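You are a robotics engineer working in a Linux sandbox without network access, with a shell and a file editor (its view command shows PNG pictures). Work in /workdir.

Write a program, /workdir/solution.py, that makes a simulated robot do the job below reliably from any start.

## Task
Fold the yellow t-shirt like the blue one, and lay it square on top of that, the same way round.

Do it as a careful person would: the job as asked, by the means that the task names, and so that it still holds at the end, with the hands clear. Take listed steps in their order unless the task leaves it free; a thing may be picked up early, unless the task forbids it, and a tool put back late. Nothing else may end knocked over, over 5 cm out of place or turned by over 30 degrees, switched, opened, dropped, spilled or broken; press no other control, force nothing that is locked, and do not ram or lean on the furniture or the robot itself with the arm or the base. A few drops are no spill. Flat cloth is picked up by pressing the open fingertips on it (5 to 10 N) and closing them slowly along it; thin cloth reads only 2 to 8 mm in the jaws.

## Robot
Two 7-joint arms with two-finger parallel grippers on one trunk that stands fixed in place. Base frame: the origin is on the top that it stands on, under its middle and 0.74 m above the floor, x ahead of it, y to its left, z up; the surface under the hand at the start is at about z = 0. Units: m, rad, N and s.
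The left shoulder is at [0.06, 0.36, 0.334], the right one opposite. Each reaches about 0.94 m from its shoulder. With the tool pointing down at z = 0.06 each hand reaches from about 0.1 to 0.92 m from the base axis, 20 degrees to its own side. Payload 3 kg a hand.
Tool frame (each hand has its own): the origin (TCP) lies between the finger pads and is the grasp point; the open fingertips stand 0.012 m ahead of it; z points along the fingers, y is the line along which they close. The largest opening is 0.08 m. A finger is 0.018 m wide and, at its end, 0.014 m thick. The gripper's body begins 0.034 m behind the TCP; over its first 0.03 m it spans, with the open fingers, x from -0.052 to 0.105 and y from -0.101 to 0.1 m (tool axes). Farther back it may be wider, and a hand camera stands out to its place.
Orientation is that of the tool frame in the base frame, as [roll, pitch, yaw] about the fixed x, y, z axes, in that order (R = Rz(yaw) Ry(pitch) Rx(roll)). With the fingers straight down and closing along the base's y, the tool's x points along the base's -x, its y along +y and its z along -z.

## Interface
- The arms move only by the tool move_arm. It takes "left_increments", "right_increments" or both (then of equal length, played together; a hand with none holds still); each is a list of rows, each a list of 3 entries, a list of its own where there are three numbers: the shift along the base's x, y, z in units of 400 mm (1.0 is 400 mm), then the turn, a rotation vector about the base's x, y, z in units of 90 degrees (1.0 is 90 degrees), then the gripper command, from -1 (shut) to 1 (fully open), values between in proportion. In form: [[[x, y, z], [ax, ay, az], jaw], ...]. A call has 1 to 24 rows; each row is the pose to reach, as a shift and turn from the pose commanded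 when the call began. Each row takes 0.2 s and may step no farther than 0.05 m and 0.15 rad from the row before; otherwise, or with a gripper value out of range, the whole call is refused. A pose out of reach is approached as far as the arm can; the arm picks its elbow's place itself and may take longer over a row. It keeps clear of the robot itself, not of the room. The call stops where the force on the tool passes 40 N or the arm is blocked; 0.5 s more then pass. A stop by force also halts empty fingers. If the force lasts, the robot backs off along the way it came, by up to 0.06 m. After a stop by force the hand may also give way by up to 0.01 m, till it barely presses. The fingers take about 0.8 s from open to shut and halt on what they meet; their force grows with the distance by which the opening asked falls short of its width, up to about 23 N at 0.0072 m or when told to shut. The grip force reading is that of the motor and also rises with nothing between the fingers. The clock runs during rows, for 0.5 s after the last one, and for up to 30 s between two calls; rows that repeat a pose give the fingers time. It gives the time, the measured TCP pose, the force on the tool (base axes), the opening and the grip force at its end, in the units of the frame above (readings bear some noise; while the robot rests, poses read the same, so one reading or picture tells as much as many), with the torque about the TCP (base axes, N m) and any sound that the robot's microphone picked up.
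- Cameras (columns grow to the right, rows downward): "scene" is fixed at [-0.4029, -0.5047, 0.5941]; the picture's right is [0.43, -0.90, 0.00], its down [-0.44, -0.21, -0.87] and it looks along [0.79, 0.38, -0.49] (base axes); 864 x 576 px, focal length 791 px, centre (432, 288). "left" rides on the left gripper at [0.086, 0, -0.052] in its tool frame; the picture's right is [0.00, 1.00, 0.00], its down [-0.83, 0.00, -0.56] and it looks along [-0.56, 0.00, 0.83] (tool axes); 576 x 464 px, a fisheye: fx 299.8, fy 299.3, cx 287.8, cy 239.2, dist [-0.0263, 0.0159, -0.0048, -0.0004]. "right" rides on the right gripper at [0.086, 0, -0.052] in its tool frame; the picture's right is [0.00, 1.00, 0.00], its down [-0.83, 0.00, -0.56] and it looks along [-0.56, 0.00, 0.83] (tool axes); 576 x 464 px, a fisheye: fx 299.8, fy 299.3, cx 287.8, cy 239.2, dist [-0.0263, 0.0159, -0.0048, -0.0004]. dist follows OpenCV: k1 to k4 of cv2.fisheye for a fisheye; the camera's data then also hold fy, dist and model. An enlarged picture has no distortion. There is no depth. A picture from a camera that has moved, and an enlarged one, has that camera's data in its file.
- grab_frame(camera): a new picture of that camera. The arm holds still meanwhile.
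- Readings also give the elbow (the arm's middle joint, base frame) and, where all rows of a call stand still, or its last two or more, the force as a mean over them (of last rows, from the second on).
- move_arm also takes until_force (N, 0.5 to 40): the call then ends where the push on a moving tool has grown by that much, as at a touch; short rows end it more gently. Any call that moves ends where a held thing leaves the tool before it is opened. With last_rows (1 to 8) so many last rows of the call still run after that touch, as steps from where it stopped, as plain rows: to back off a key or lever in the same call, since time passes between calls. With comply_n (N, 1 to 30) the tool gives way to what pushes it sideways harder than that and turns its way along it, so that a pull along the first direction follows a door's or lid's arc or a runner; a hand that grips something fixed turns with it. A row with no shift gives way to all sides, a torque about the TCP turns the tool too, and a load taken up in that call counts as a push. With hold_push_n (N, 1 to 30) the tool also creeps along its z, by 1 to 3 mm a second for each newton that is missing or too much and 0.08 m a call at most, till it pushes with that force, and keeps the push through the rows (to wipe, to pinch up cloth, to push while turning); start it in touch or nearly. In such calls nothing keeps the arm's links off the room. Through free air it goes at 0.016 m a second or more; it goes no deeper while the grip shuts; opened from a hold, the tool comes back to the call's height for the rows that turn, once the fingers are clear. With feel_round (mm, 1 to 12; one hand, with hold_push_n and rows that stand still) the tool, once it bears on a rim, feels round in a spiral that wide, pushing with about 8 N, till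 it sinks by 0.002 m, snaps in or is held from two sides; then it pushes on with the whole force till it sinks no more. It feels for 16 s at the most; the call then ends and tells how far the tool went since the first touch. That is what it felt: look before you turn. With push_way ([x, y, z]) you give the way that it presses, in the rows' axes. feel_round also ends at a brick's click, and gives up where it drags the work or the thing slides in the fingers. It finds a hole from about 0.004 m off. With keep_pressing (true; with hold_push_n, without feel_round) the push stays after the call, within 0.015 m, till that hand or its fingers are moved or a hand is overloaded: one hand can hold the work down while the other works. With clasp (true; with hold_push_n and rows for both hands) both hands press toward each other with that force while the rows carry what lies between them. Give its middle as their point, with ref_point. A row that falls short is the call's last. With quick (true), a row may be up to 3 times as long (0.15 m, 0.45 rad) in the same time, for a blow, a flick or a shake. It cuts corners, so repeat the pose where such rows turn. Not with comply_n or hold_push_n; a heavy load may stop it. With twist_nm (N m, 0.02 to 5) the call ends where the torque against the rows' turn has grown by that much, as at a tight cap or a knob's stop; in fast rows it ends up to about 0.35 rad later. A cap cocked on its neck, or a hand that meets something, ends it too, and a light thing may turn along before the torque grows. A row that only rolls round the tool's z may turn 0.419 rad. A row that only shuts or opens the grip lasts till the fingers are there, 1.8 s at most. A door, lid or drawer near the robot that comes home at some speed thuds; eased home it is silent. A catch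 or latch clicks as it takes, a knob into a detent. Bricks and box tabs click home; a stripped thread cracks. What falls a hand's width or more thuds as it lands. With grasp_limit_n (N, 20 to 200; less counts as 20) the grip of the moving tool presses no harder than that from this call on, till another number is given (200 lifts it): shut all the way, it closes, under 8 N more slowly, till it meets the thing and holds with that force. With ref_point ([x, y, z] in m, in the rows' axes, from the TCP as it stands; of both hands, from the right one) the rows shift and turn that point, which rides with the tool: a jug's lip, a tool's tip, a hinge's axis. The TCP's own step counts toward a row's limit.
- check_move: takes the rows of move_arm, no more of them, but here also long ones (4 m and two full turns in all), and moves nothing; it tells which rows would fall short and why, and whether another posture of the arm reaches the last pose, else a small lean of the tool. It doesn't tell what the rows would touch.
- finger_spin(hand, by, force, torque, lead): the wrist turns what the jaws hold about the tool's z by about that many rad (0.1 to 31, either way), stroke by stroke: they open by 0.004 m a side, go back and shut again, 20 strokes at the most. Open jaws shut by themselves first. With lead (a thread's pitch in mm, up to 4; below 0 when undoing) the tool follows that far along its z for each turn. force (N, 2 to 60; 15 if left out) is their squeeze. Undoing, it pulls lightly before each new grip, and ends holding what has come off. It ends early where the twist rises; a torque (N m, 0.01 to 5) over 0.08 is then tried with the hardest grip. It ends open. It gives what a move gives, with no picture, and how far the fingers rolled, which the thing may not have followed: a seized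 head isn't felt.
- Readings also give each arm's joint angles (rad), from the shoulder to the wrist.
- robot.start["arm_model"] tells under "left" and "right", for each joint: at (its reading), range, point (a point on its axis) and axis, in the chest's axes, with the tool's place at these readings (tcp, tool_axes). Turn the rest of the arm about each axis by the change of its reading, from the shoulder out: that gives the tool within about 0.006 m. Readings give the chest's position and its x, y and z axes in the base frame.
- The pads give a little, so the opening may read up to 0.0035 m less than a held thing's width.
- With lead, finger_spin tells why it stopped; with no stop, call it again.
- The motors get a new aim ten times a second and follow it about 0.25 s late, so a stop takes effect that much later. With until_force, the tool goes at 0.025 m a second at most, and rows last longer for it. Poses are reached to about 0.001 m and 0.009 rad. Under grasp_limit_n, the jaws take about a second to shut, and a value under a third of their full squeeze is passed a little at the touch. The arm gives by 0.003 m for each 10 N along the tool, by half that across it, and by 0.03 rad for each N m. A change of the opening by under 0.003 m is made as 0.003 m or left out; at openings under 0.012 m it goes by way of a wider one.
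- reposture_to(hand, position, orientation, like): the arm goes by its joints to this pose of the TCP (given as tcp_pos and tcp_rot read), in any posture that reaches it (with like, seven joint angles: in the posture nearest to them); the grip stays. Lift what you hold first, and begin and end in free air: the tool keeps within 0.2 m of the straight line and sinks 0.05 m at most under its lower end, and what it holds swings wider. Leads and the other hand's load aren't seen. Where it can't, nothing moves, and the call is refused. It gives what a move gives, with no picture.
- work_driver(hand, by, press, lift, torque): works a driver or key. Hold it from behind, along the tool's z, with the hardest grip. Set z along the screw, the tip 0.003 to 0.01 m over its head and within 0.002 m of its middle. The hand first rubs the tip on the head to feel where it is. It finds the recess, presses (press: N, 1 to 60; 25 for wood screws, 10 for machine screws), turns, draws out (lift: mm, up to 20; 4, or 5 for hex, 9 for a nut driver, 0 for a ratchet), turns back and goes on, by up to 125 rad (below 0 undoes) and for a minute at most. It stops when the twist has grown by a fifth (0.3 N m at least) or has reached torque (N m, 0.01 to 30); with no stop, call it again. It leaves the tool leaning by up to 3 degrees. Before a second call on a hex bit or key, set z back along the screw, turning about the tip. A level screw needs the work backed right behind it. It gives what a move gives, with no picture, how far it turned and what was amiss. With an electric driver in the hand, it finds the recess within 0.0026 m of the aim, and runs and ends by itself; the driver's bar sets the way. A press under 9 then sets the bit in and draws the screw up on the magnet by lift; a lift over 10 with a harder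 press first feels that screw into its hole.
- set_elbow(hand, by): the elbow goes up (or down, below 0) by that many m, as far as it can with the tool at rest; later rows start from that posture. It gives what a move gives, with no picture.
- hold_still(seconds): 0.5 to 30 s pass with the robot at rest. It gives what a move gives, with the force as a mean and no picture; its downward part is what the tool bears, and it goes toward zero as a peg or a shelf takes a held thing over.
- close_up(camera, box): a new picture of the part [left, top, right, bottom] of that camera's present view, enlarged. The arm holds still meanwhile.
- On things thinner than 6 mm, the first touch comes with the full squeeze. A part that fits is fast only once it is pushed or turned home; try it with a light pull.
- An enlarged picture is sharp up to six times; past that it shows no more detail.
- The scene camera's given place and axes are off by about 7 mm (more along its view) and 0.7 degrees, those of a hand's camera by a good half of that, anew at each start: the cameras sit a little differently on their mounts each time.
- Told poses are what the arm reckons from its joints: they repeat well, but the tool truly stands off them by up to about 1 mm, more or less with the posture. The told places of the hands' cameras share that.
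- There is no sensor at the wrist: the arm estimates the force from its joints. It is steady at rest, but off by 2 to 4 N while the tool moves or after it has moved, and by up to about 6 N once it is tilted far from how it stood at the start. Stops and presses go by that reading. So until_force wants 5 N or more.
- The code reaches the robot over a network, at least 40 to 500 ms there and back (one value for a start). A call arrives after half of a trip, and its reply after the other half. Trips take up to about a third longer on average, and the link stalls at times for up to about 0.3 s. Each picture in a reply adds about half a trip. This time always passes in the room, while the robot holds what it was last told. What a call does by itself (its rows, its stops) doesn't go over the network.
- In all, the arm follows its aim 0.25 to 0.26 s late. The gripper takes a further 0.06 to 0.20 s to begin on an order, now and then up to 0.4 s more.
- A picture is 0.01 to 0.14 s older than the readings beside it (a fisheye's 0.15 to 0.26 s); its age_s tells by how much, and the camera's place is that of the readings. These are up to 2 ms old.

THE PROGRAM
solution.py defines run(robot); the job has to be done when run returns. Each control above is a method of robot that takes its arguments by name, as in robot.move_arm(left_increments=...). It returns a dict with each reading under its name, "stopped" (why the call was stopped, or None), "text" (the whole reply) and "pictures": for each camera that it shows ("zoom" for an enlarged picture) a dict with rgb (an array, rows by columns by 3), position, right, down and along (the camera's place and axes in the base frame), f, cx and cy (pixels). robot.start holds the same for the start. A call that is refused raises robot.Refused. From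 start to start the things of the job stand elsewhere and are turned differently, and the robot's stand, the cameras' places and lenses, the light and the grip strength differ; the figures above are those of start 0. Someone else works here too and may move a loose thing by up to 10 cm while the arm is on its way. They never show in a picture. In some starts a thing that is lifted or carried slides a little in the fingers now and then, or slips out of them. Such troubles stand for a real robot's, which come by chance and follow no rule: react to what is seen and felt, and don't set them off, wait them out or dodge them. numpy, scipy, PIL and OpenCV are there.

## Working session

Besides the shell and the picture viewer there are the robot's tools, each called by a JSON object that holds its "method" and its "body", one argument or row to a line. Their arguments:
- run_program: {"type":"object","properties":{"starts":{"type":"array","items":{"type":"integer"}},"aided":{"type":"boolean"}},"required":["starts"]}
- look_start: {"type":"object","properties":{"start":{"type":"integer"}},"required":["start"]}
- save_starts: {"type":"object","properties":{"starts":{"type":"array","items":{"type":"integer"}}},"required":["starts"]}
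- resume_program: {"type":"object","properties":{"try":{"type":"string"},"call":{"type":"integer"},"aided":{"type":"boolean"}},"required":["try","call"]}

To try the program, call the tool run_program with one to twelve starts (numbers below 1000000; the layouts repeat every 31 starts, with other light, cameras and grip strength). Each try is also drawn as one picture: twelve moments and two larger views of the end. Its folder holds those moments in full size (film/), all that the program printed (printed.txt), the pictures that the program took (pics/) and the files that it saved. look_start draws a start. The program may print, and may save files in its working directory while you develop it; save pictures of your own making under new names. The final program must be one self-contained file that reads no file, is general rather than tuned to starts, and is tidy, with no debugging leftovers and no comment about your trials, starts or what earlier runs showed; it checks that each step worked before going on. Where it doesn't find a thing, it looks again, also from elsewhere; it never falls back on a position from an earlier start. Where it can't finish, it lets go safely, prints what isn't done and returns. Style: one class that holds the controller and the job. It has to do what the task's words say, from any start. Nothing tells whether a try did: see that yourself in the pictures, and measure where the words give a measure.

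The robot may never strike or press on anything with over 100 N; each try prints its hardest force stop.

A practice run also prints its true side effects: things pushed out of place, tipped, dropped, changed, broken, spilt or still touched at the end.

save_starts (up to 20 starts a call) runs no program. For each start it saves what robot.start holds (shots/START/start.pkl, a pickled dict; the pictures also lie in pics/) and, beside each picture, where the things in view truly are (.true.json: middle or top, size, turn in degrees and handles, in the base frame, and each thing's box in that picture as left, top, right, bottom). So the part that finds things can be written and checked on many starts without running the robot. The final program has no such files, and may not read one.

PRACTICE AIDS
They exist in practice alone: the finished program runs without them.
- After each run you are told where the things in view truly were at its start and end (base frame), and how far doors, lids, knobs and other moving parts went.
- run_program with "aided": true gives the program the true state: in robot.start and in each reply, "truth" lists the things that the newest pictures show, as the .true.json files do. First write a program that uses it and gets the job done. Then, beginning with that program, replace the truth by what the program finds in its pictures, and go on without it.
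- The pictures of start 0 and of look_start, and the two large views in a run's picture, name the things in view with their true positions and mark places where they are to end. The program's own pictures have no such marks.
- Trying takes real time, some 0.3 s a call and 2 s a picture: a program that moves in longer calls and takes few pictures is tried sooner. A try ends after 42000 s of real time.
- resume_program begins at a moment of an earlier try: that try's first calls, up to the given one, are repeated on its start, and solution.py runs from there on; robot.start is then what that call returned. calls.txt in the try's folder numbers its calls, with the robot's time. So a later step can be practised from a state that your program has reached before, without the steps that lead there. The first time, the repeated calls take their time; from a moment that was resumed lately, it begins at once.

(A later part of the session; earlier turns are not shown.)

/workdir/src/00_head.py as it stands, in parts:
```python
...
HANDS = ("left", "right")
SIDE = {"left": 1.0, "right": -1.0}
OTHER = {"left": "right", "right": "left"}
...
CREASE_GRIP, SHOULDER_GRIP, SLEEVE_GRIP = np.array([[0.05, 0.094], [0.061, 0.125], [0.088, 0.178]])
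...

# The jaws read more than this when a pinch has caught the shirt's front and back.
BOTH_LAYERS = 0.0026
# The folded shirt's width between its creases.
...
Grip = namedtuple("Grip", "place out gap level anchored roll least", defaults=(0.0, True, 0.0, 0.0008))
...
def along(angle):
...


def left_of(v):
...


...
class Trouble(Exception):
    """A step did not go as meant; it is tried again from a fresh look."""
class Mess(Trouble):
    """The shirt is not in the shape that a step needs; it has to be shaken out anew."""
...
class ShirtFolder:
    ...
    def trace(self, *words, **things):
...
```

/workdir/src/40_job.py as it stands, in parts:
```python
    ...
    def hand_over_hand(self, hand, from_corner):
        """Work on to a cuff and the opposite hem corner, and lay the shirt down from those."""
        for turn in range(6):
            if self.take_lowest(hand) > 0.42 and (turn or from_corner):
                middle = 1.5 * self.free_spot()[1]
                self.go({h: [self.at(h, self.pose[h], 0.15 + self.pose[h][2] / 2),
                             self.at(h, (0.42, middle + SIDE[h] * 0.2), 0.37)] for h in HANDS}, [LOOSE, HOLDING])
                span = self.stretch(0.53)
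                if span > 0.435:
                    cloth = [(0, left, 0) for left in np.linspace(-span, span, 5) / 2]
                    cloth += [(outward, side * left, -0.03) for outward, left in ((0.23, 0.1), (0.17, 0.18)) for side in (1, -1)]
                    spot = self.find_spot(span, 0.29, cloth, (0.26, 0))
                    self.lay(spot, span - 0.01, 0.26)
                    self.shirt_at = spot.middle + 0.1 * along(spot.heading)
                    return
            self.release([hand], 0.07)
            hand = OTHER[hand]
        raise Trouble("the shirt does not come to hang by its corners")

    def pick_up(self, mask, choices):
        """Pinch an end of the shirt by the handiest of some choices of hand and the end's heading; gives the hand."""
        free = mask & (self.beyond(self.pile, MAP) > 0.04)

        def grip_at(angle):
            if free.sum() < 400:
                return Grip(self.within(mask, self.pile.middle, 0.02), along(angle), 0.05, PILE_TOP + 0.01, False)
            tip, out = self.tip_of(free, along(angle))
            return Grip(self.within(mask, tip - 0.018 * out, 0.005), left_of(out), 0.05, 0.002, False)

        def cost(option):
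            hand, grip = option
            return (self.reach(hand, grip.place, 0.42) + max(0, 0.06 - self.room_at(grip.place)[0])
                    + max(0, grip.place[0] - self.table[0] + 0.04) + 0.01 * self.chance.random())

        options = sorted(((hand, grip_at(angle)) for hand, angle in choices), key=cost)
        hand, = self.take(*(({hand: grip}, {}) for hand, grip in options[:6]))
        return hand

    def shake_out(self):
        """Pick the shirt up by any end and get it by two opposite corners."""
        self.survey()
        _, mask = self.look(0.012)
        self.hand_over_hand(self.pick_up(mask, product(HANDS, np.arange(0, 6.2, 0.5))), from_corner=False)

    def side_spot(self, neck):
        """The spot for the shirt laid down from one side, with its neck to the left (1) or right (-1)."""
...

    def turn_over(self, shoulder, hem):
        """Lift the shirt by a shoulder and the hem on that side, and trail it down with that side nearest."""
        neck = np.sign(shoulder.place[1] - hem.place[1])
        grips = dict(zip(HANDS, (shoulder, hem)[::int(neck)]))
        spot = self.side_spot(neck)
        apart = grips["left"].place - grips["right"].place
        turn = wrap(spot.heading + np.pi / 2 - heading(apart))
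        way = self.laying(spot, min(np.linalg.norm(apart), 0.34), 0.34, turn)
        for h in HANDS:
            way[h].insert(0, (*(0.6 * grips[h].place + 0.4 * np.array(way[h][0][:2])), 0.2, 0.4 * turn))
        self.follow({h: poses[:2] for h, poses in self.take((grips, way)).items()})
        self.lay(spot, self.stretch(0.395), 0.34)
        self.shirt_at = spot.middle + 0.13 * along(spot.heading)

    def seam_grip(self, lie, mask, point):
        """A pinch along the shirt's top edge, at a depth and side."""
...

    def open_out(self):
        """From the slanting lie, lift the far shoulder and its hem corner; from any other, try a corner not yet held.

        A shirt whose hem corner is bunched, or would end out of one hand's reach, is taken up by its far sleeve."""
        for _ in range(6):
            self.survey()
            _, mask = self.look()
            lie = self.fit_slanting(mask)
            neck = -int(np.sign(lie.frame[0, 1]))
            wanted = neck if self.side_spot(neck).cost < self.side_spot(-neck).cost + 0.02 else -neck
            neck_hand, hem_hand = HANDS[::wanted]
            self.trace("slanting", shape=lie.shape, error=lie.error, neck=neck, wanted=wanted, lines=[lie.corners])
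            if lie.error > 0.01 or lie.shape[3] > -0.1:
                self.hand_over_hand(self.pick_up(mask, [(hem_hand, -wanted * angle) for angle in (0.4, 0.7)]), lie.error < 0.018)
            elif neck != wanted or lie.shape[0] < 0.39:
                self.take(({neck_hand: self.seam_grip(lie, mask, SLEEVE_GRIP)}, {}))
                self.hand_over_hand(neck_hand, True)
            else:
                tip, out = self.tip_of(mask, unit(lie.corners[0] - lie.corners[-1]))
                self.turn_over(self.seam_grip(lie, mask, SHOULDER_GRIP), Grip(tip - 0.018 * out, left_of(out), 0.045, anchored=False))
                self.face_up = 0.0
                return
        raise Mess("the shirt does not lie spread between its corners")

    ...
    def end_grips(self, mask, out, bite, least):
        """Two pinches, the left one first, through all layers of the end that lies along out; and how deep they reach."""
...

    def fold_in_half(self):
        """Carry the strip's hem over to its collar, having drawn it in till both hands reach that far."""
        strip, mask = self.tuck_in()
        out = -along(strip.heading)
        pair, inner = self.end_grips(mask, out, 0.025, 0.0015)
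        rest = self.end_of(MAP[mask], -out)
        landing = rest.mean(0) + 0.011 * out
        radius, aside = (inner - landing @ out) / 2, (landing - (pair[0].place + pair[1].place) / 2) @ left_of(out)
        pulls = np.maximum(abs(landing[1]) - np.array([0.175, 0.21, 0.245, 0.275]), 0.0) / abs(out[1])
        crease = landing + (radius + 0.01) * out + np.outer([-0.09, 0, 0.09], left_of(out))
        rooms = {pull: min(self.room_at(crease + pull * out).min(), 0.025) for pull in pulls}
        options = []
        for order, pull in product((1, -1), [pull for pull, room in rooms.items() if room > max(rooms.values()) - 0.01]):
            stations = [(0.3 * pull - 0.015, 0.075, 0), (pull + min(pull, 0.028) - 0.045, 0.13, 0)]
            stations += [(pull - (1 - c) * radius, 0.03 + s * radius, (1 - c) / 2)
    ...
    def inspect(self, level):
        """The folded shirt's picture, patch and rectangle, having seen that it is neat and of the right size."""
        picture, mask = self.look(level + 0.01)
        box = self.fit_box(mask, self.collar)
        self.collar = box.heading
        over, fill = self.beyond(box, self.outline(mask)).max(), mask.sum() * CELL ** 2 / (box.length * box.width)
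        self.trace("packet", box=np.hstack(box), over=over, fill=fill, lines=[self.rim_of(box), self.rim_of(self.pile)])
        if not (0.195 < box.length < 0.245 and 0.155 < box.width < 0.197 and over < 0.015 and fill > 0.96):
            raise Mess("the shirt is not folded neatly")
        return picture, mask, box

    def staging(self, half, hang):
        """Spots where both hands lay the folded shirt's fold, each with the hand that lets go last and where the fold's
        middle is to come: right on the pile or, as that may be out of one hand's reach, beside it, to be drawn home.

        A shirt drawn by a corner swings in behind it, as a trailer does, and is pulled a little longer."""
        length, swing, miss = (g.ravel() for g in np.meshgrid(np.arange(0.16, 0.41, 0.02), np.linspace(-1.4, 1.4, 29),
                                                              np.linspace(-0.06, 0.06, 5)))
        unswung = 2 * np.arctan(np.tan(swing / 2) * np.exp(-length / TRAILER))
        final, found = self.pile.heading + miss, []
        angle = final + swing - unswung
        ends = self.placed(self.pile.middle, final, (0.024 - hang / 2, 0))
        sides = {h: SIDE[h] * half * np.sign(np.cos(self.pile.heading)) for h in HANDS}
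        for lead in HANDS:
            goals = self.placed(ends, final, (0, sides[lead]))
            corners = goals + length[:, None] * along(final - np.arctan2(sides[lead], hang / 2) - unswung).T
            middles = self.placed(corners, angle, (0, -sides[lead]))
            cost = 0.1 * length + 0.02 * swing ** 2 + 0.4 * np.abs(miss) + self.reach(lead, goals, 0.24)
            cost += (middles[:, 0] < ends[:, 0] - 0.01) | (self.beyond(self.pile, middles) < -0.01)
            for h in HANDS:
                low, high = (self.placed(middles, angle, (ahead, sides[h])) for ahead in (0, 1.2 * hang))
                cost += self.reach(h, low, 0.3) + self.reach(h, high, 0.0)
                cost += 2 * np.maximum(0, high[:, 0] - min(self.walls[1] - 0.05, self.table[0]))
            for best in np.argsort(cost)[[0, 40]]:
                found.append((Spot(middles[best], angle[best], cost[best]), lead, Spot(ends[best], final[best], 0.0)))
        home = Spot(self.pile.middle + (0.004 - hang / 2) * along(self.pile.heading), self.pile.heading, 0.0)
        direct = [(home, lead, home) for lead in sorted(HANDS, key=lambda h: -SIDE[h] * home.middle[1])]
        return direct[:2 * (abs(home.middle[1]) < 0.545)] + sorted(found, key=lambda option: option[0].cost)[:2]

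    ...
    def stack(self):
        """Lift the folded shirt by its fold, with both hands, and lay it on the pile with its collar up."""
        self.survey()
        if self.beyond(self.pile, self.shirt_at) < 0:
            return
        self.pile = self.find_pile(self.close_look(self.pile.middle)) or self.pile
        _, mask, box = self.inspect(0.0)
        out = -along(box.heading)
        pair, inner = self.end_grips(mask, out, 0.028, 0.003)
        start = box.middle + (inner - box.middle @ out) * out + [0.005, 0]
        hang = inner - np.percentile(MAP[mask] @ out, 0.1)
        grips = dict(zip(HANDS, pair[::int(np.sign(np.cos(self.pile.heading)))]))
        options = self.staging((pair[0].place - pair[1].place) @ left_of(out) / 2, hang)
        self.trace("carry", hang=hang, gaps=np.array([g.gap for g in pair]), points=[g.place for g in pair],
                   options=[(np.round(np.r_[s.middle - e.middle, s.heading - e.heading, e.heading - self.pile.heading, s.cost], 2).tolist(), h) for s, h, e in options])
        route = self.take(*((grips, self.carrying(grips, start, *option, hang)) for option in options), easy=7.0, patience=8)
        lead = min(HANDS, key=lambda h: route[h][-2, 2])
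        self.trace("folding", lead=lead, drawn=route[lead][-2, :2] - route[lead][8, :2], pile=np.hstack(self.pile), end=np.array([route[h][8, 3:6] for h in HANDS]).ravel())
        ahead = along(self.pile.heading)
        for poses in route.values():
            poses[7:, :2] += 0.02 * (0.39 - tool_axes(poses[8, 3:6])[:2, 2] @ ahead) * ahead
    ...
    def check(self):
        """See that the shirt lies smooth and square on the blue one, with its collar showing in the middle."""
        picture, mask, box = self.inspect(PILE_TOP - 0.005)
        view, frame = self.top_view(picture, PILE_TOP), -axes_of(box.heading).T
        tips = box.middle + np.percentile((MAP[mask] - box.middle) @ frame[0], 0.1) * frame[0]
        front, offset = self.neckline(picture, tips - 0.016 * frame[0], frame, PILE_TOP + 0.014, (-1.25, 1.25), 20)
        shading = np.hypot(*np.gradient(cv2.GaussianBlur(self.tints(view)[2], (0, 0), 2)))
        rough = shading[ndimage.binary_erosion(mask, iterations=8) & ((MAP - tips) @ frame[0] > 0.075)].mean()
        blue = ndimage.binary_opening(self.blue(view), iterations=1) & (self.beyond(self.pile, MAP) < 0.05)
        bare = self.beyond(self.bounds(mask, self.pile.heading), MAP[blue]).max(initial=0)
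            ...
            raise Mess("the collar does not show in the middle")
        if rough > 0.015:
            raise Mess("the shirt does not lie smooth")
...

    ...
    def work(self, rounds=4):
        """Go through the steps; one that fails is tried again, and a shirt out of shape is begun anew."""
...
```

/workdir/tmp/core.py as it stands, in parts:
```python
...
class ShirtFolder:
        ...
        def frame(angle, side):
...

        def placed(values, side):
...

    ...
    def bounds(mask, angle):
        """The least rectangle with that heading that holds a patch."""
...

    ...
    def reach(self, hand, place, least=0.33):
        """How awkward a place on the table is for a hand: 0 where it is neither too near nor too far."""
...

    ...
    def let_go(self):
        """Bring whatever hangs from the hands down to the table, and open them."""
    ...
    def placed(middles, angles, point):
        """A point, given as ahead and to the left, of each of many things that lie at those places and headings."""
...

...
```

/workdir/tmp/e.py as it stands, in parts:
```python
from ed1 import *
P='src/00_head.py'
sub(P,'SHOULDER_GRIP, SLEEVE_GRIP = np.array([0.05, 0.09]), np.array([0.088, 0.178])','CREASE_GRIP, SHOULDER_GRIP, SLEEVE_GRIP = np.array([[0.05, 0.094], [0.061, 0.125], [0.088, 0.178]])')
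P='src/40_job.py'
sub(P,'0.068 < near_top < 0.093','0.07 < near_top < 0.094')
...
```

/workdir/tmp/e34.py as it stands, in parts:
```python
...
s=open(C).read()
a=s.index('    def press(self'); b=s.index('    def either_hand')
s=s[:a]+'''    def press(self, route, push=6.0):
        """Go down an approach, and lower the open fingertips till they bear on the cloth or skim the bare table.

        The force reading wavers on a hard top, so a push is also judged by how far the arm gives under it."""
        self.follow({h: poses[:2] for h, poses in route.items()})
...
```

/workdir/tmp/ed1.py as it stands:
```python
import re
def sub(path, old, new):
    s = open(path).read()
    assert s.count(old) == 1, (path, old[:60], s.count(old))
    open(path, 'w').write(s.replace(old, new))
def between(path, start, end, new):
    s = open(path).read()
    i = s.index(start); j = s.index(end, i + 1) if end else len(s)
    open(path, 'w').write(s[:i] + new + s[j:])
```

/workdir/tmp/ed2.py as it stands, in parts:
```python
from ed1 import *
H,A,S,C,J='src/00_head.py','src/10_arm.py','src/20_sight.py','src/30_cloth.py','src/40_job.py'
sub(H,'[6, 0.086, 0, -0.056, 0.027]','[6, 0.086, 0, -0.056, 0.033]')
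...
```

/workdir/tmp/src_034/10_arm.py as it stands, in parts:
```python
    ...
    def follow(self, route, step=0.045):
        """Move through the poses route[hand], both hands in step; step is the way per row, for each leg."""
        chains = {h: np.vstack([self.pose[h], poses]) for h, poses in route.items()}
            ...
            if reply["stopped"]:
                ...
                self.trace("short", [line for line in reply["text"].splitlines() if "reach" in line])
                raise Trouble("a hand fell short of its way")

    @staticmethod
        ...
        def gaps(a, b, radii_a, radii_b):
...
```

View /workdir/tmp/a.png

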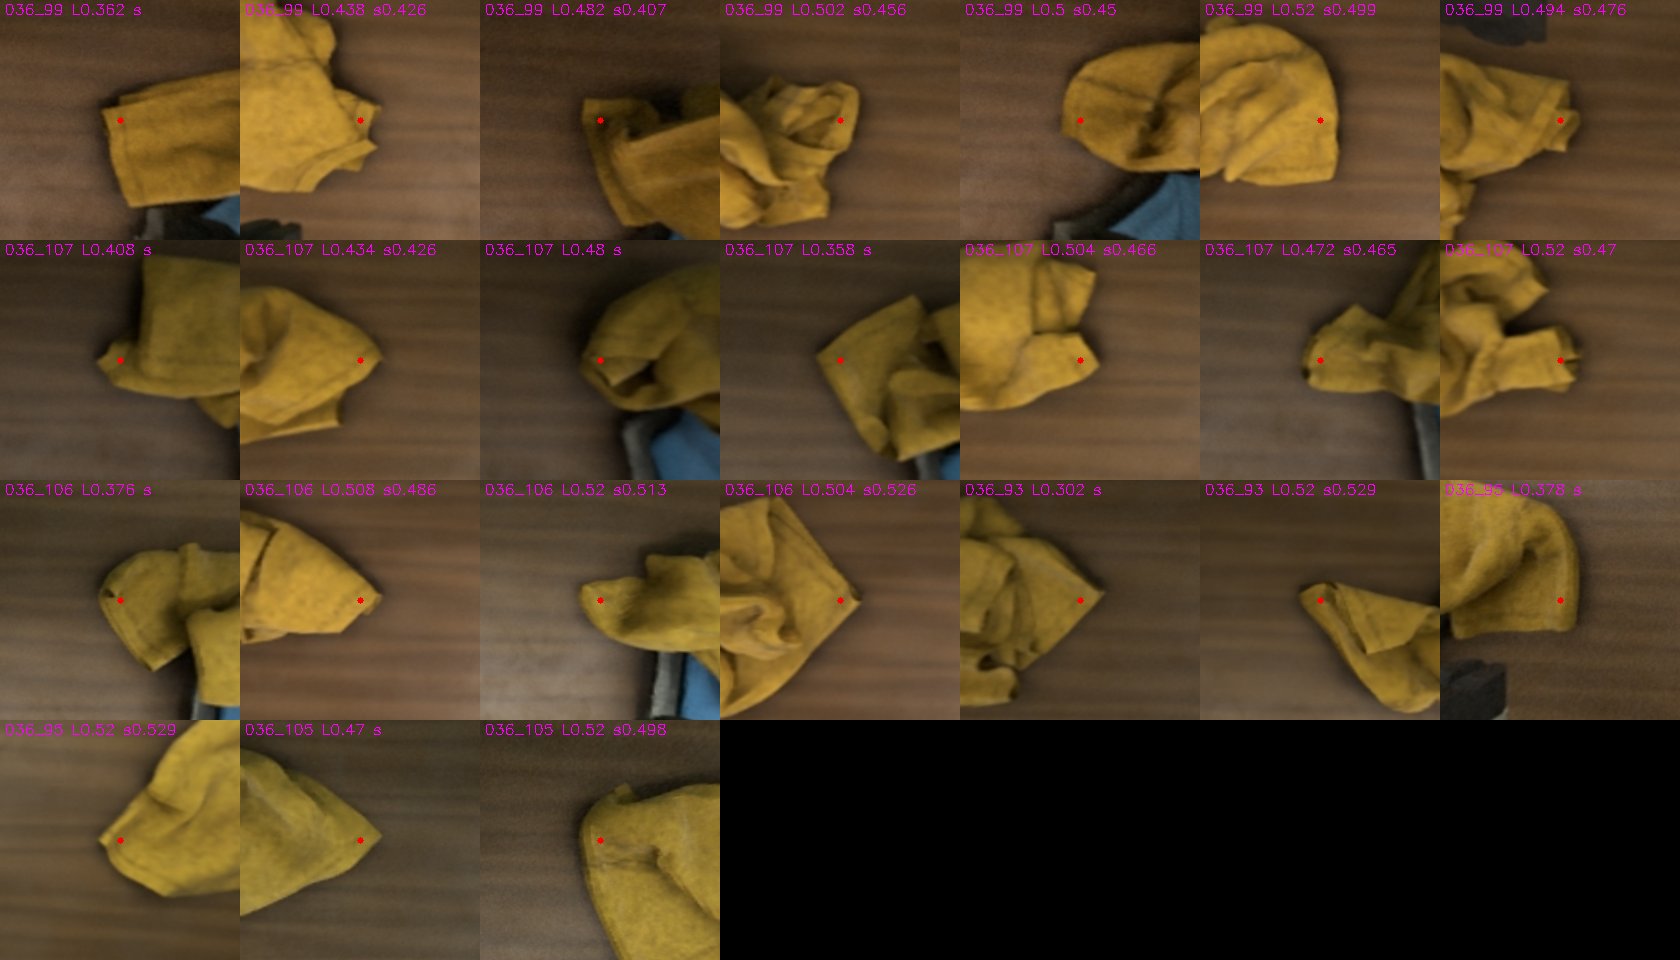

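```bash
cd /workdir; cp -r src tmp/src_036
PYTHONPATH=tmp python - <<'E'
from ed1 import sub, between
J='src/40_job.py'; A='src/10_arm.py'
sub(A,'''        """Move through the poses route[hand], both hands in step; step is the way per row, for each leg."""''',
'''        """Move through the poses route[hand], both hands in step, passing by one that they cannot quite reach."""''')
sub(A,'''                raise Trouble("a hand fell short of its way")
''','''                gaps = np.max([np.linalg.norm(chains[h][1:, :3] - self.pose[h][:3], axis=1) for h in rows], 0)
                passed = np.argmin(gaps) + 1
                if gaps.min() > 0.06 or passed == len(gaps):
                    raise Trouble("a hand fell short of its way")
                return self.follow({h: poses[passed:] for h, poses in route.items()}, step)
''')
sub(J,'if span > 0.435:','if span > 0.46 - 0.012 * turn:')
sub(J,'''    def pick_up(self, mask, choices):
        """Pinch an end of the shirt by the handiest of some choices of hand and the end's heading; gives the hand."""''',
'''    def pick_up(self, mask, choices, side=0):
        """Pinch an end of the shirt by the handiest of some choices of hand and the end's heading; gives the hand.

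        The hand on that side, if one is named, is preferred."""''')
sub(J,'''                    + max(0, grip.place[0] - self.table[0] + 0.04) + 0.01 * self.chance.random())''',
'''                    + max(0, grip.place[0] - self.table[0] + 0.04) + 0.01 * self.chance.random() - 0.025 * side * SIDE[hand])''')
sub(J,'''        """Pick the shirt up by any end and get it by two opposite corners."""''',
'''        """Pick the shirt up by any end and get it by two opposite corners; the first hand mostly ends at a cuff."""''')
sub(J,'''        self.hand_over_hand(self.pick_up(mask, product(HANDS, np.arange(0, 6.2, 0.5))), from_corner=False)''',
'''        hand = self.pick_up(mask, product(HANDS, np.arange(0, 6.2, 0.5)), self.neck_side())
        self.hand_over_hand(hand, from_corner=False)''')
sub(J,'''    def turn_over(self, shoulder, hem):
        """Lift the shirt by a shoulder and the hem on that side, and trail it down with that side nearest."""''',
'''    def neck_side(self):
        """Whether the flat shirt's neck had better lie to the left (1) or to the right (-1), or either will do (0)."""
        gain = self.side_spot(-1).cost - self.side_spot(1).cost
        return int(np.sign(gain)) * (abs(gain) > 0.02)

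    def turn_over(self, shoulder, hem, slope=0.0):
        """Lift the shirt by a shoulder and the hem on that side, and trail it down with that side nearest.

        With a slope the shoulder rises first, so that what lies across the lifted side slides off."""''')
sub(J,'''        for h in HANDS:
            way[h].insert(0, (*(0.6 * grips[h].place + 0.4 * np.array(way[h][0][:2])), 0.2, 0.4 * turn))
''','''        risen = {h: 0.6 * grips[h].place + 0.4 * np.array(way[h][0][:2]) for h in HANDS}
        for h, place in risen.items():
            inward = (risen[OTHER[h]] - place) / 2
            height = 0.2 + np.sin(slope) * (0.05 + neck * SIDE[h] * np.linalg.norm(inward))
            way[h].insert(0, (*(place + (1 - np.cos(slope)) * inward), height, 0.4 * turn))
''')
sub(J,'''            wanted = neck if self.side_spot(neck).cost < self.side_spot(-neck).cost + 0.02 else -neck
''','''            wanted = self.neck_side() or neck
''')
sub(J,'''                self.turn_over(self.seam_grip(lie, mask, SHOULDER_GRIP), Grip(tip - 0.018 * out, left_of(out), 0.045, anchored=False))
''','''                hem = Grip(tip - 0.018 * out, left_of(out), 0.045, anchored=False)
                shoulder = self.seam_grip(lie, mask, SHOULDER_GRIP)
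                self.trace("overhang", over=(lie.corners[-2] - shoulder.place) @ lie.frame[1])
                self.turn_over(shoulder, hem, float((lie.corners[-2] - shoulder.place) @ lie.frame[1] > 0.04))
''')
sub(J,'self.end_grips(mask, out, 0.025, 0.0015)','self.end_grips(mask, out, 0.025 + 0.007 * self.failures, 0.0023)')
sub(J,'landing = rest.mean(0) + 0.011 * out','landing = rest.mean(0) + max(0.011, 0.433 - strip.length) * out - [0.006, 0]')
sub(J,'def staging(self, half, hang):','def staging(self, half, hang, bite):')
sub(J,'''        ends = self.placed(self.pile.middle, final, (0.024 - hang / 2, 0))
''','''        ahead = (bite - hang) / 2 - 0.01
''')
sub(J,'''            goals = self.placed(ends, final, (0, sides[lead]))
''','''            ends = self.placed(self.pile.middle, final, (ahead + 0.005, 0.15 * sides[lead]))
            goals = self.placed(ends, final, (0, sides[lead]))
''')
sub(J,'self.pile.middle + (0.004 - hang / 2) * along','self.pile.middle + ahead * along')
sub(J,'''        out = -along(box.heading)
        pair, inner = self.end_grips(mask, out, 0.028, 0.003)''','''        out, bite = -along(box.heading), 0.03 + 0.009 * self.failures
        pair, inner = self.end_grips(mask, out, bite, WITH_FLAP)''')
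sub(J,'@ left_of(out) / 2, hang)','@ left_of(out) / 2, hang, bite)')
sub(J,'if not (0.195 < box.length < 0.245','if not (0.19 < box.length < 0.245')
sub(J,'''        if rough > 0.015:''','''        if box.length < 0.205 or self.bounds(mask, box.heading).width > 0.21:
            raise Mess("the shirt is not of the blue one's size")
        if rough > 0.015:''')
sub('src/00_head.py','''# The jaws read more than this when a pinch has caught the shirt's front and back.
BOTH_LAYERS = 0.0026''','''# The jaws read more than this when a pinch has caught the shirt's front and back, and a folded side too.
BOTH_LAYERS, WITH_FLAP = 0.0026, 0.0055''')
E
cat > dev/e13.py <<'E'


class Enough(Exception):
    pass


class Timed(Dev):
    def take_lowest(self, hand):
        if self.state['time'] > 680:
            raise Enough
        return super().take_lowest(hand)

    def turn_over(self, *a):
        if self.state['time'] > 780:
            raise Enough
        return super().turn_over(*a)

    def shake_out(self):
        if self.state['time'] > 560:
            raise Enough
        super().shake_out()


def run(robot):
    x = Timed(robot)
    try:
        x.work(9)
    except Enough:
        x.trace('enough')
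        x.let_go()
E
dev/build.sh dev/e13.py; cat dev/dryall.sh; cat dev/dryearly.py; cat dev/mock.py 2>/dev/null | head -120
```

```text
#!/bin/sh
# dryall.sh script STARTS...
cd /workdir; export OMP_NUM_THREADS=1 OPENBLAS_NUM_THREADS=1; s=$1; shift
echo ${@:-$(seq 0 30)} | tr ' ' '\n' | xargs -P 2 -n 1 python dev/$s.py 2>&1 | sort -n | grep -v '^ \?[0-9]*$'
"""kinematic dry run of the early stages with synthetic masks"""
import sys, os, time; sys.path[:0]=['/workdir/dev','/workdir']
import numpy as np, cv2
import solution as so; from mock import Mock
from solution import *
def poly(c):
    m=np.zeros(MAP.shape[:2],np.uint8); cv2.fillPoly(m,[np.round(((np.array(c)-MAP[0,0])/CELL)[:,::-1]).astype(np.int32)],1); return m>0
class S(Dev):
    mask=None
    def shot(s,*a,**k): pass
    def look(s,height=0):
        if s.mask is None:
            s.park(); pictures={h:s.photo(h) for h in HANDS}
            m=s.yellow(np.where(MAP[..., 1:] > 0, *(s.top_view(pictures[h], 0.01) for h in HANDS)))
        else: m=s.mask
        s.park(MAP[m].mean(0)); s.shirt_at=MAP[m].mean(0); s.view=None; return None,m
    def hang_length(s,hand):
        s.nh=getattr(s,'nh',0)+1; s.fake=poly(s.free_spot()+np.array([[-.03,-.05*SIDE[hand]],[.03,0],[.05,.2*SIDE[hand]],[-.05,.2*SIDE[hand]]]))
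        return [.33,.45,.47][min(s.nh-1,2)]
    def yellow(s,im):
        f=getattr(s,'fake',None); s.fake=None
        return f if f is not None else super().yellow(im)
    def stretch(s,limit):
        try: super().stretch(limit)
        except Trouble: pass
        return s.span
    def plan(s,*a,**k):
        s.cost,r=super().plan(*a,**k); return s.cost,r
    def clear(s,options,*a,**k):
        s.seen=[]
        try: r=super().clear(options,*a,**k)
        except NoWay: s.noway+=1; raise
        c,w=min(q for q in s.seen if q[1]<.02); s.worst=max(s.worst,w); s.top=max(getattr(s,'top',0),c); return r
    def trace(s,*w,**k):
        if w[0]=='plan': s.seen.append((k['cost'],k['worst']))
        k.pop('view',None); super().trace(*w,**k)
    def lay(s,spot,span,depth):
        s.spot=spot; super().lay(spot,span,depth)
for n in map(int,sys.argv[1:]):
    d=f'/workdir/tmp/dry_start{n}'; os.makedirs(d,exist_ok=True); os.chdir(d)
    if os.path.exists('log.txt'): os.remove('log.txt')
    x=S(Mock(n)); x.view=None; line=f'{n:2d}'
    def step(name,f):
        global line
        x.noway=x.worst=x.top=0; t=time.time()
        try: f(); ok=''
        except Trouble as e: ok=' FAIL '+str(e)
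        line+=f" | {name} cost {x.top:.1f} worst {x.worst*1e3:.0f} noway {x.noway} {time.time()-t:.0f}s{ok}"
        x.opening={h:.04 for h in HANDS}; x.read(x.robot.reply())
        return not ok
    x.span=.48
    if step('shake',x.shake_out):
      mid,ang,_=x.spot
      for side in (1,-1):
        c=np.array([(LENGTH,ARMPIT[1]), *x.far_sleeve(ARMPIT[1],0,1), SHOULDER_SEAM*[1,-1], (.12,-.21)])
        fr=axes_of(ang-side*(np.pi/2+.85)).T*[[1],[side]]
        c=c@fr; c+=mid-(c[0]+c[-1])/2
        x.mask=poly(c)&(MAP[...,0]<x.table[0]+.015); x.span=.37; x.shirt_at=mid
        calls=[]
        def hoh(hand,from_corner): calls.append(1); raise Trouble('(flip)')
        x.hand_over_hand=hoh
        x.survey=lambda: x.park()
        x.fit_slanting=lambda m,f=S.fit_slanting: f(x,m)._replace(error=0.005)
        step(f'open{side}',x.open_out)
    print(line,flush=True)
"""offline stand-in for the robot: kinematics only"""
import sys, pickle; sys.path.insert(0,'/workdir/dev')
import numpy as np, kin
from scipy.spatial.transform import Rotation as Rot
class Mock:
    class Refused(Exception): pass
    def __init__(s, start):
        s.n = start
        s.start = pickle.load(open(f'/workdir/shots/{start}/start.pkl','rb'))
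        s.q = {h: np.array(s.start[h+'_joint angles'])[None] for h in ('left','right')}; s.t = 0; s.hist=[]
    def reply(s):
        r = dict(stopped=None, time=s.t, text='')
        for h, sd in (('left',1),('right',-1)):
            _,_,t,R = kin.fk(s.q[h], sd)
            r[h+'_tcp_pos']=t[0].tolist(); r[h+'_tcp_rot']=Rot.from_matrix(R[0]).as_euler('xyz').tolist(); r[h+'_joint angles']=s.q[h][0].tolist()
            r[h+'_width']=0.006; r[h+'_ft_force']=[0,0,max(0,(0.018-t[0][2])*3000)]; r[h+'_grip_force']=20
        return r
    def move_arm(s, **kw):
        for h, sd in (('left',1),('right',-1)):
            rows = kw.get(h+'_increments')
            if not rows: continue
            _,_,t,R = kin.fk(s.q[h], sd); last=(np.zeros(3),Rot.identity())
            for sh, tu, j in rows:
                sh=np.array(sh)*.4; tu=Rot.from_rotvec(np.array(tu)*np.pi/2)
                assert np.linalg.norm(sh-last[0])<=(.15 if kw.get('quick') else .05) and (tu*last[1].inv()).magnitude()<=(.45 if kw.get('quick') else .15), 'step'
                last=(sh,tu)
                p=t[0]+sh
                if kw.get('until_force'): p[2]=max(p[2],0.014)
                s.q[h]=kin.ik(s.q[h],sd,p,tu.as_matrix()@R[0])
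            n=len(rows)
        s.t += .2*n+.7
        return s.reply()
    def reposture_to(s, hand, position, orientation, like):
        s.q[hand]=kin.ik(np.array(like,float), 1 if hand=='left' else -1, np.array(position), Rot.from_euler('xyz',orientation).as_matrix(), it=20); s.t+=2
        return s.reply()
    def hold_still(s, seconds): s.t+=seconds; return s.reply()
    def grab_frame(s, camera):
        import glob, vis
        p = vis.load(f'/workdir/surv/{s.n}/{camera}.png')
        return dict(pictures={camera: p}, time=s.t, truth=s.truth)
    def close_up(s, camera, box):
        r = s.grab_frame(camera); r['pictures']['zoom'] = r['pictures'][camera]; return r
    truth = [dict(name='yellow', own_corners=[[.25,-.6,0],[.48,-.55,0],[.48,-.2,0],[.1,-.3,0]], neck=[.3,-.18,0], top_z=0.01)]
```

```bash
cd /workdir; PYTHONPATH=tmp python - <<'E'
from ed1 import sub
sub('dev/dryearly.py','''    def lay(s,spot,span,depth):''','''    def turn_over(s,a,b,slope=0): super().turn_over(a,b,float(os.environ.get('SLOPE',slope)))
    def pick_up(s,*a):
        global line
        h=super().pick_up(*a); line+=f" {h}/{a[2:]} r={np.linalg.norm(s.pose[h][:2]-s.shoulder(h)):.2f}"; return h
    def lay(s,spot,span,depth):''')
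E
time SLOPE=1 dev/dryall.sh dryearly | cut -c1-220
```

```text
 0 left/(np.int64(0),) r=0.61 | shake cost 0.8 worst 2 noway 0 2s | open1 cost 3.0 worst 4 noway 0 4s | open-1 cost 1.8 worst 2 noway 0 4s
 1 right/(np.int64(-1),) r=0.41 | shake cost 0.1 worst 1 noway 0 2s | open1 cost 0.1 worst 0 noway 0 2s FAIL (flip) | open-1 cost 0.5 worst 1 noway 0 4s
 2 right/(np.int64(-1),) r=0.42 | shake cost 0.1 worst 1 noway 0 2s | open1 cost 0.1 worst 0 noway 0 2s FAIL (flip) | open-1 cost 0.5 worst 1 noway 0 4s
 3 left/(np.int64(-1),) r=0.64 | shake cost 0.5 worst 3 noway 0 2s | open1 cost 0.1 worst 0 noway 0 2s FAIL (flip) | open-1 cost 0.5 worst 1 noway 0 5s
 4 right/(np.int64(-1),) r=0.40 | shake cost 0.1 worst 1 noway 0 2s | open1 cost 0.1 worst 0 noway 0 2s FAIL (flip) | open-1 cost 0.5 worst 1 noway 0 4s
 5 right/(np.int64(-1),) r=0.46 | shake cost 0.1 worst 0 noway 0 2s | open1 cost 0.1 worst 1 noway 0 2s FAIL (flip) | open-1 cost 0.5 worst 1 noway 0 4s
 6 right/(np.int64(1),) r=0.51 | shake cost 4.2 worst 8 noway 0 2s | open1 cost 1.6 worst 1 noway 0 5s | open-1 cost 0.2 worst 1 noway 0 2s FAIL (flip)
 7 right/(np.int64(-1),) r=0.37 | shake cost 0.1 worst 0 noway 0 2s | open1 cost 0.1 worst 1 noway 0 2s FAIL (flip) | open-1 cost 0.5 worst 1 noway 0 4s
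 8 left/(np.int64(-1),) r=0.62 | shake cost 0.1 worst 0 noway 0 2s | open1 cost 0.1 worst 0 noway 0 2s FAIL (flip) | open-1 cost 0.5 worst 1 noway 0 5s
 9 right/(np.int64(-1),) r=0.40 | shake cost 0.1 worst 0 noway 0 2s | open1 cost 0.1 worst 0 noway 0 2s FAIL (flip) | open-1 cost 0.5 worst 1 noway 0 5s
10 left/(np.int64(0),) r=0.59 | shake cost 1.1 worst 3 noway 0 3s | open1 cost 1.8 worst 2 noway 0 5s | open-1 cost 1.7 worst 1 noway 0 6s
11 left/(np.int64(0),) r=0.51 | shake cost 1.5 worst 3 noway 0 2s | open1 cost 1.7 worst 1 noway 0 6s | open-1 cost 3.4 worst 4 noway 0 6s
12 left/(np.int64(0),) r=0.59 | shake cost 1.6 worst 4 noway 0 2s | open1 cost 2.5 worst 3 noway 0 5s | open-1 cost 3.8 worst 9 noway 0 5s
13 left/(np.int64(1),) r=0.42 | shake cost 0.9 worst 2 noway 0 2s | open1 cost 1.0 worst 1 noway 0 5s | open-1 cost 0.1 worst 1 noway 0 2s FAIL (flip)
14 left/(np.int64(1),) r=0.38 | shake cost 1.0 worst 3 noway 0 2s | open1 cost 1.9 worst 3 noway 0 4s | open-1 cost 0.1 worst 1 noway 0 2s FAIL (flip)
15 right/(np.int64(-1),) r=0.44 | shake cost 0.1 worst 0 noway 0 2s | open1 cost 0.1 worst 0 noway 0 2s FAIL (flip) | open-1 cost 0.5 worst 1 noway 0 4s
16 right/(np.int64(-1),) r=0.39 | shake cost 0.1 worst 0 noway 0 2s | open1 cost 0.1 worst 0 noway 0 1s FAIL (flip) | open-1 cost 0.5 worst 1 noway 0 4s
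17 right/(np.int64(-1),) r=0.42 | shake cost 0.1 worst 1 noway 0 2s | open1 cost 0.1 worst 0 noway 0 2s FAIL (flip) | open-1 cost 0.5 worst 1 noway 0 4s
18 left/(np.int64(-1),) r=0.68 | shake cost 0.1 worst 0 noway 0 2s | open1 cost 0.1 worst 0 noway 0 2s FAIL (flip) | open-1 cost 0.5 worst 1 noway 0 4s
19 right/(np.int64(1),) r=0.52 | shake cost 3.3 worst 7 noway 0 2s | open1 cost 2.1 worst 2 noway 0 4s | open-1 cost 0.1 worst 0 noway 0 2s FAIL (flip)
20 left/(np.int64(0),) r=0.50 | shake cost 1.6 worst 2 noway 0 2s | open1 cost 1.6 worst 1 noway 0 4s | open-1 cost 3.3 worst 3 noway 0 4s
21 left/(np.int64(-1),) r=0.64 | shake cost 0.1 worst 0 noway 0 2s | open1 cost 0.1 worst 0 noway 0 2s FAIL (flip) | open-1 cost 0.5 worst 1 noway 0 4s
22 right/(np.int64(-1),) r=0.41 | shake cost 0.2 worst 0 noway 0 2s | open1 cost 0.1 worst 0 noway 0 2s FAIL (flip) | open-1 cost 0.5 worst 1 noway 0 5s
23 right/(np.int64(-1),) r=0.39 | shake cost 0.2 worst 0 noway 0 2s | open1 cost 0.1 worst 0 noway 0 2s FAIL (flip) | open-1 cost 0.5 worst 1 noway 0 5s
24 right/(np.int64(-1),) r=0.39 | shake cost 0.1 worst 0 noway 0 2s | open1 cost 0.1 worst 0 noway 0 2s FAIL (flip) | open-1 cost 0.5 worst 1 noway 0 4s
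25 left/(np.int64(-1),) r=0.69 | shake cost 0.1 worst 1 noway 0 2s | open1 cost 0.1 worst 1 noway 0 2s FAIL (flip) | open-1 cost 0.5 worst 1 noway 0 5s
26 left/(np.int64(1),) r=0.43 | shake cost 8.4 worst 9 noway 0 3s | open1 cost 2.0 worst 2 noway 0 4s | open-1 cost 0.1 worst 0 noway 0 2s FAIL (flip)
27 right/(np.int64(-1),) r=0.39 | shake cost 0.2 worst 1 noway 0 2s | open1 cost 0.1 worst 0 noway 0 2s FAIL (flip) | open-1 cost 0.5 worst 1 noway 0 5s
28 left/(np.int64(0),) r=0.59 | shake cost 2.8 worst 5 noway 0 3s | open1 cost 3.6 worst 4 noway 0 5s | open-1 cost 1.8 worst 2 noway 0 5s
29 left/(np.int64(-1),) r=0.56 | shake cost 3.9 worst 2 noway 0 3s | open1 cost 2.2 worst 4 noway 0 5s FAIL (flip) | open-1 cost 0.5 worst 1 noway 0 4s
30 right/(np.int64(-1),) r=0.43 | shake cost 2.2 worst 6 noway 0 2s | open1 cost 0.1 worst 1 noway 0 2s FAIL (flip) | open-1 cost 0.5 worst 1 noway 0 5s
real	2m32.370s
user	4m37.663s
sys	0m4.228s
```

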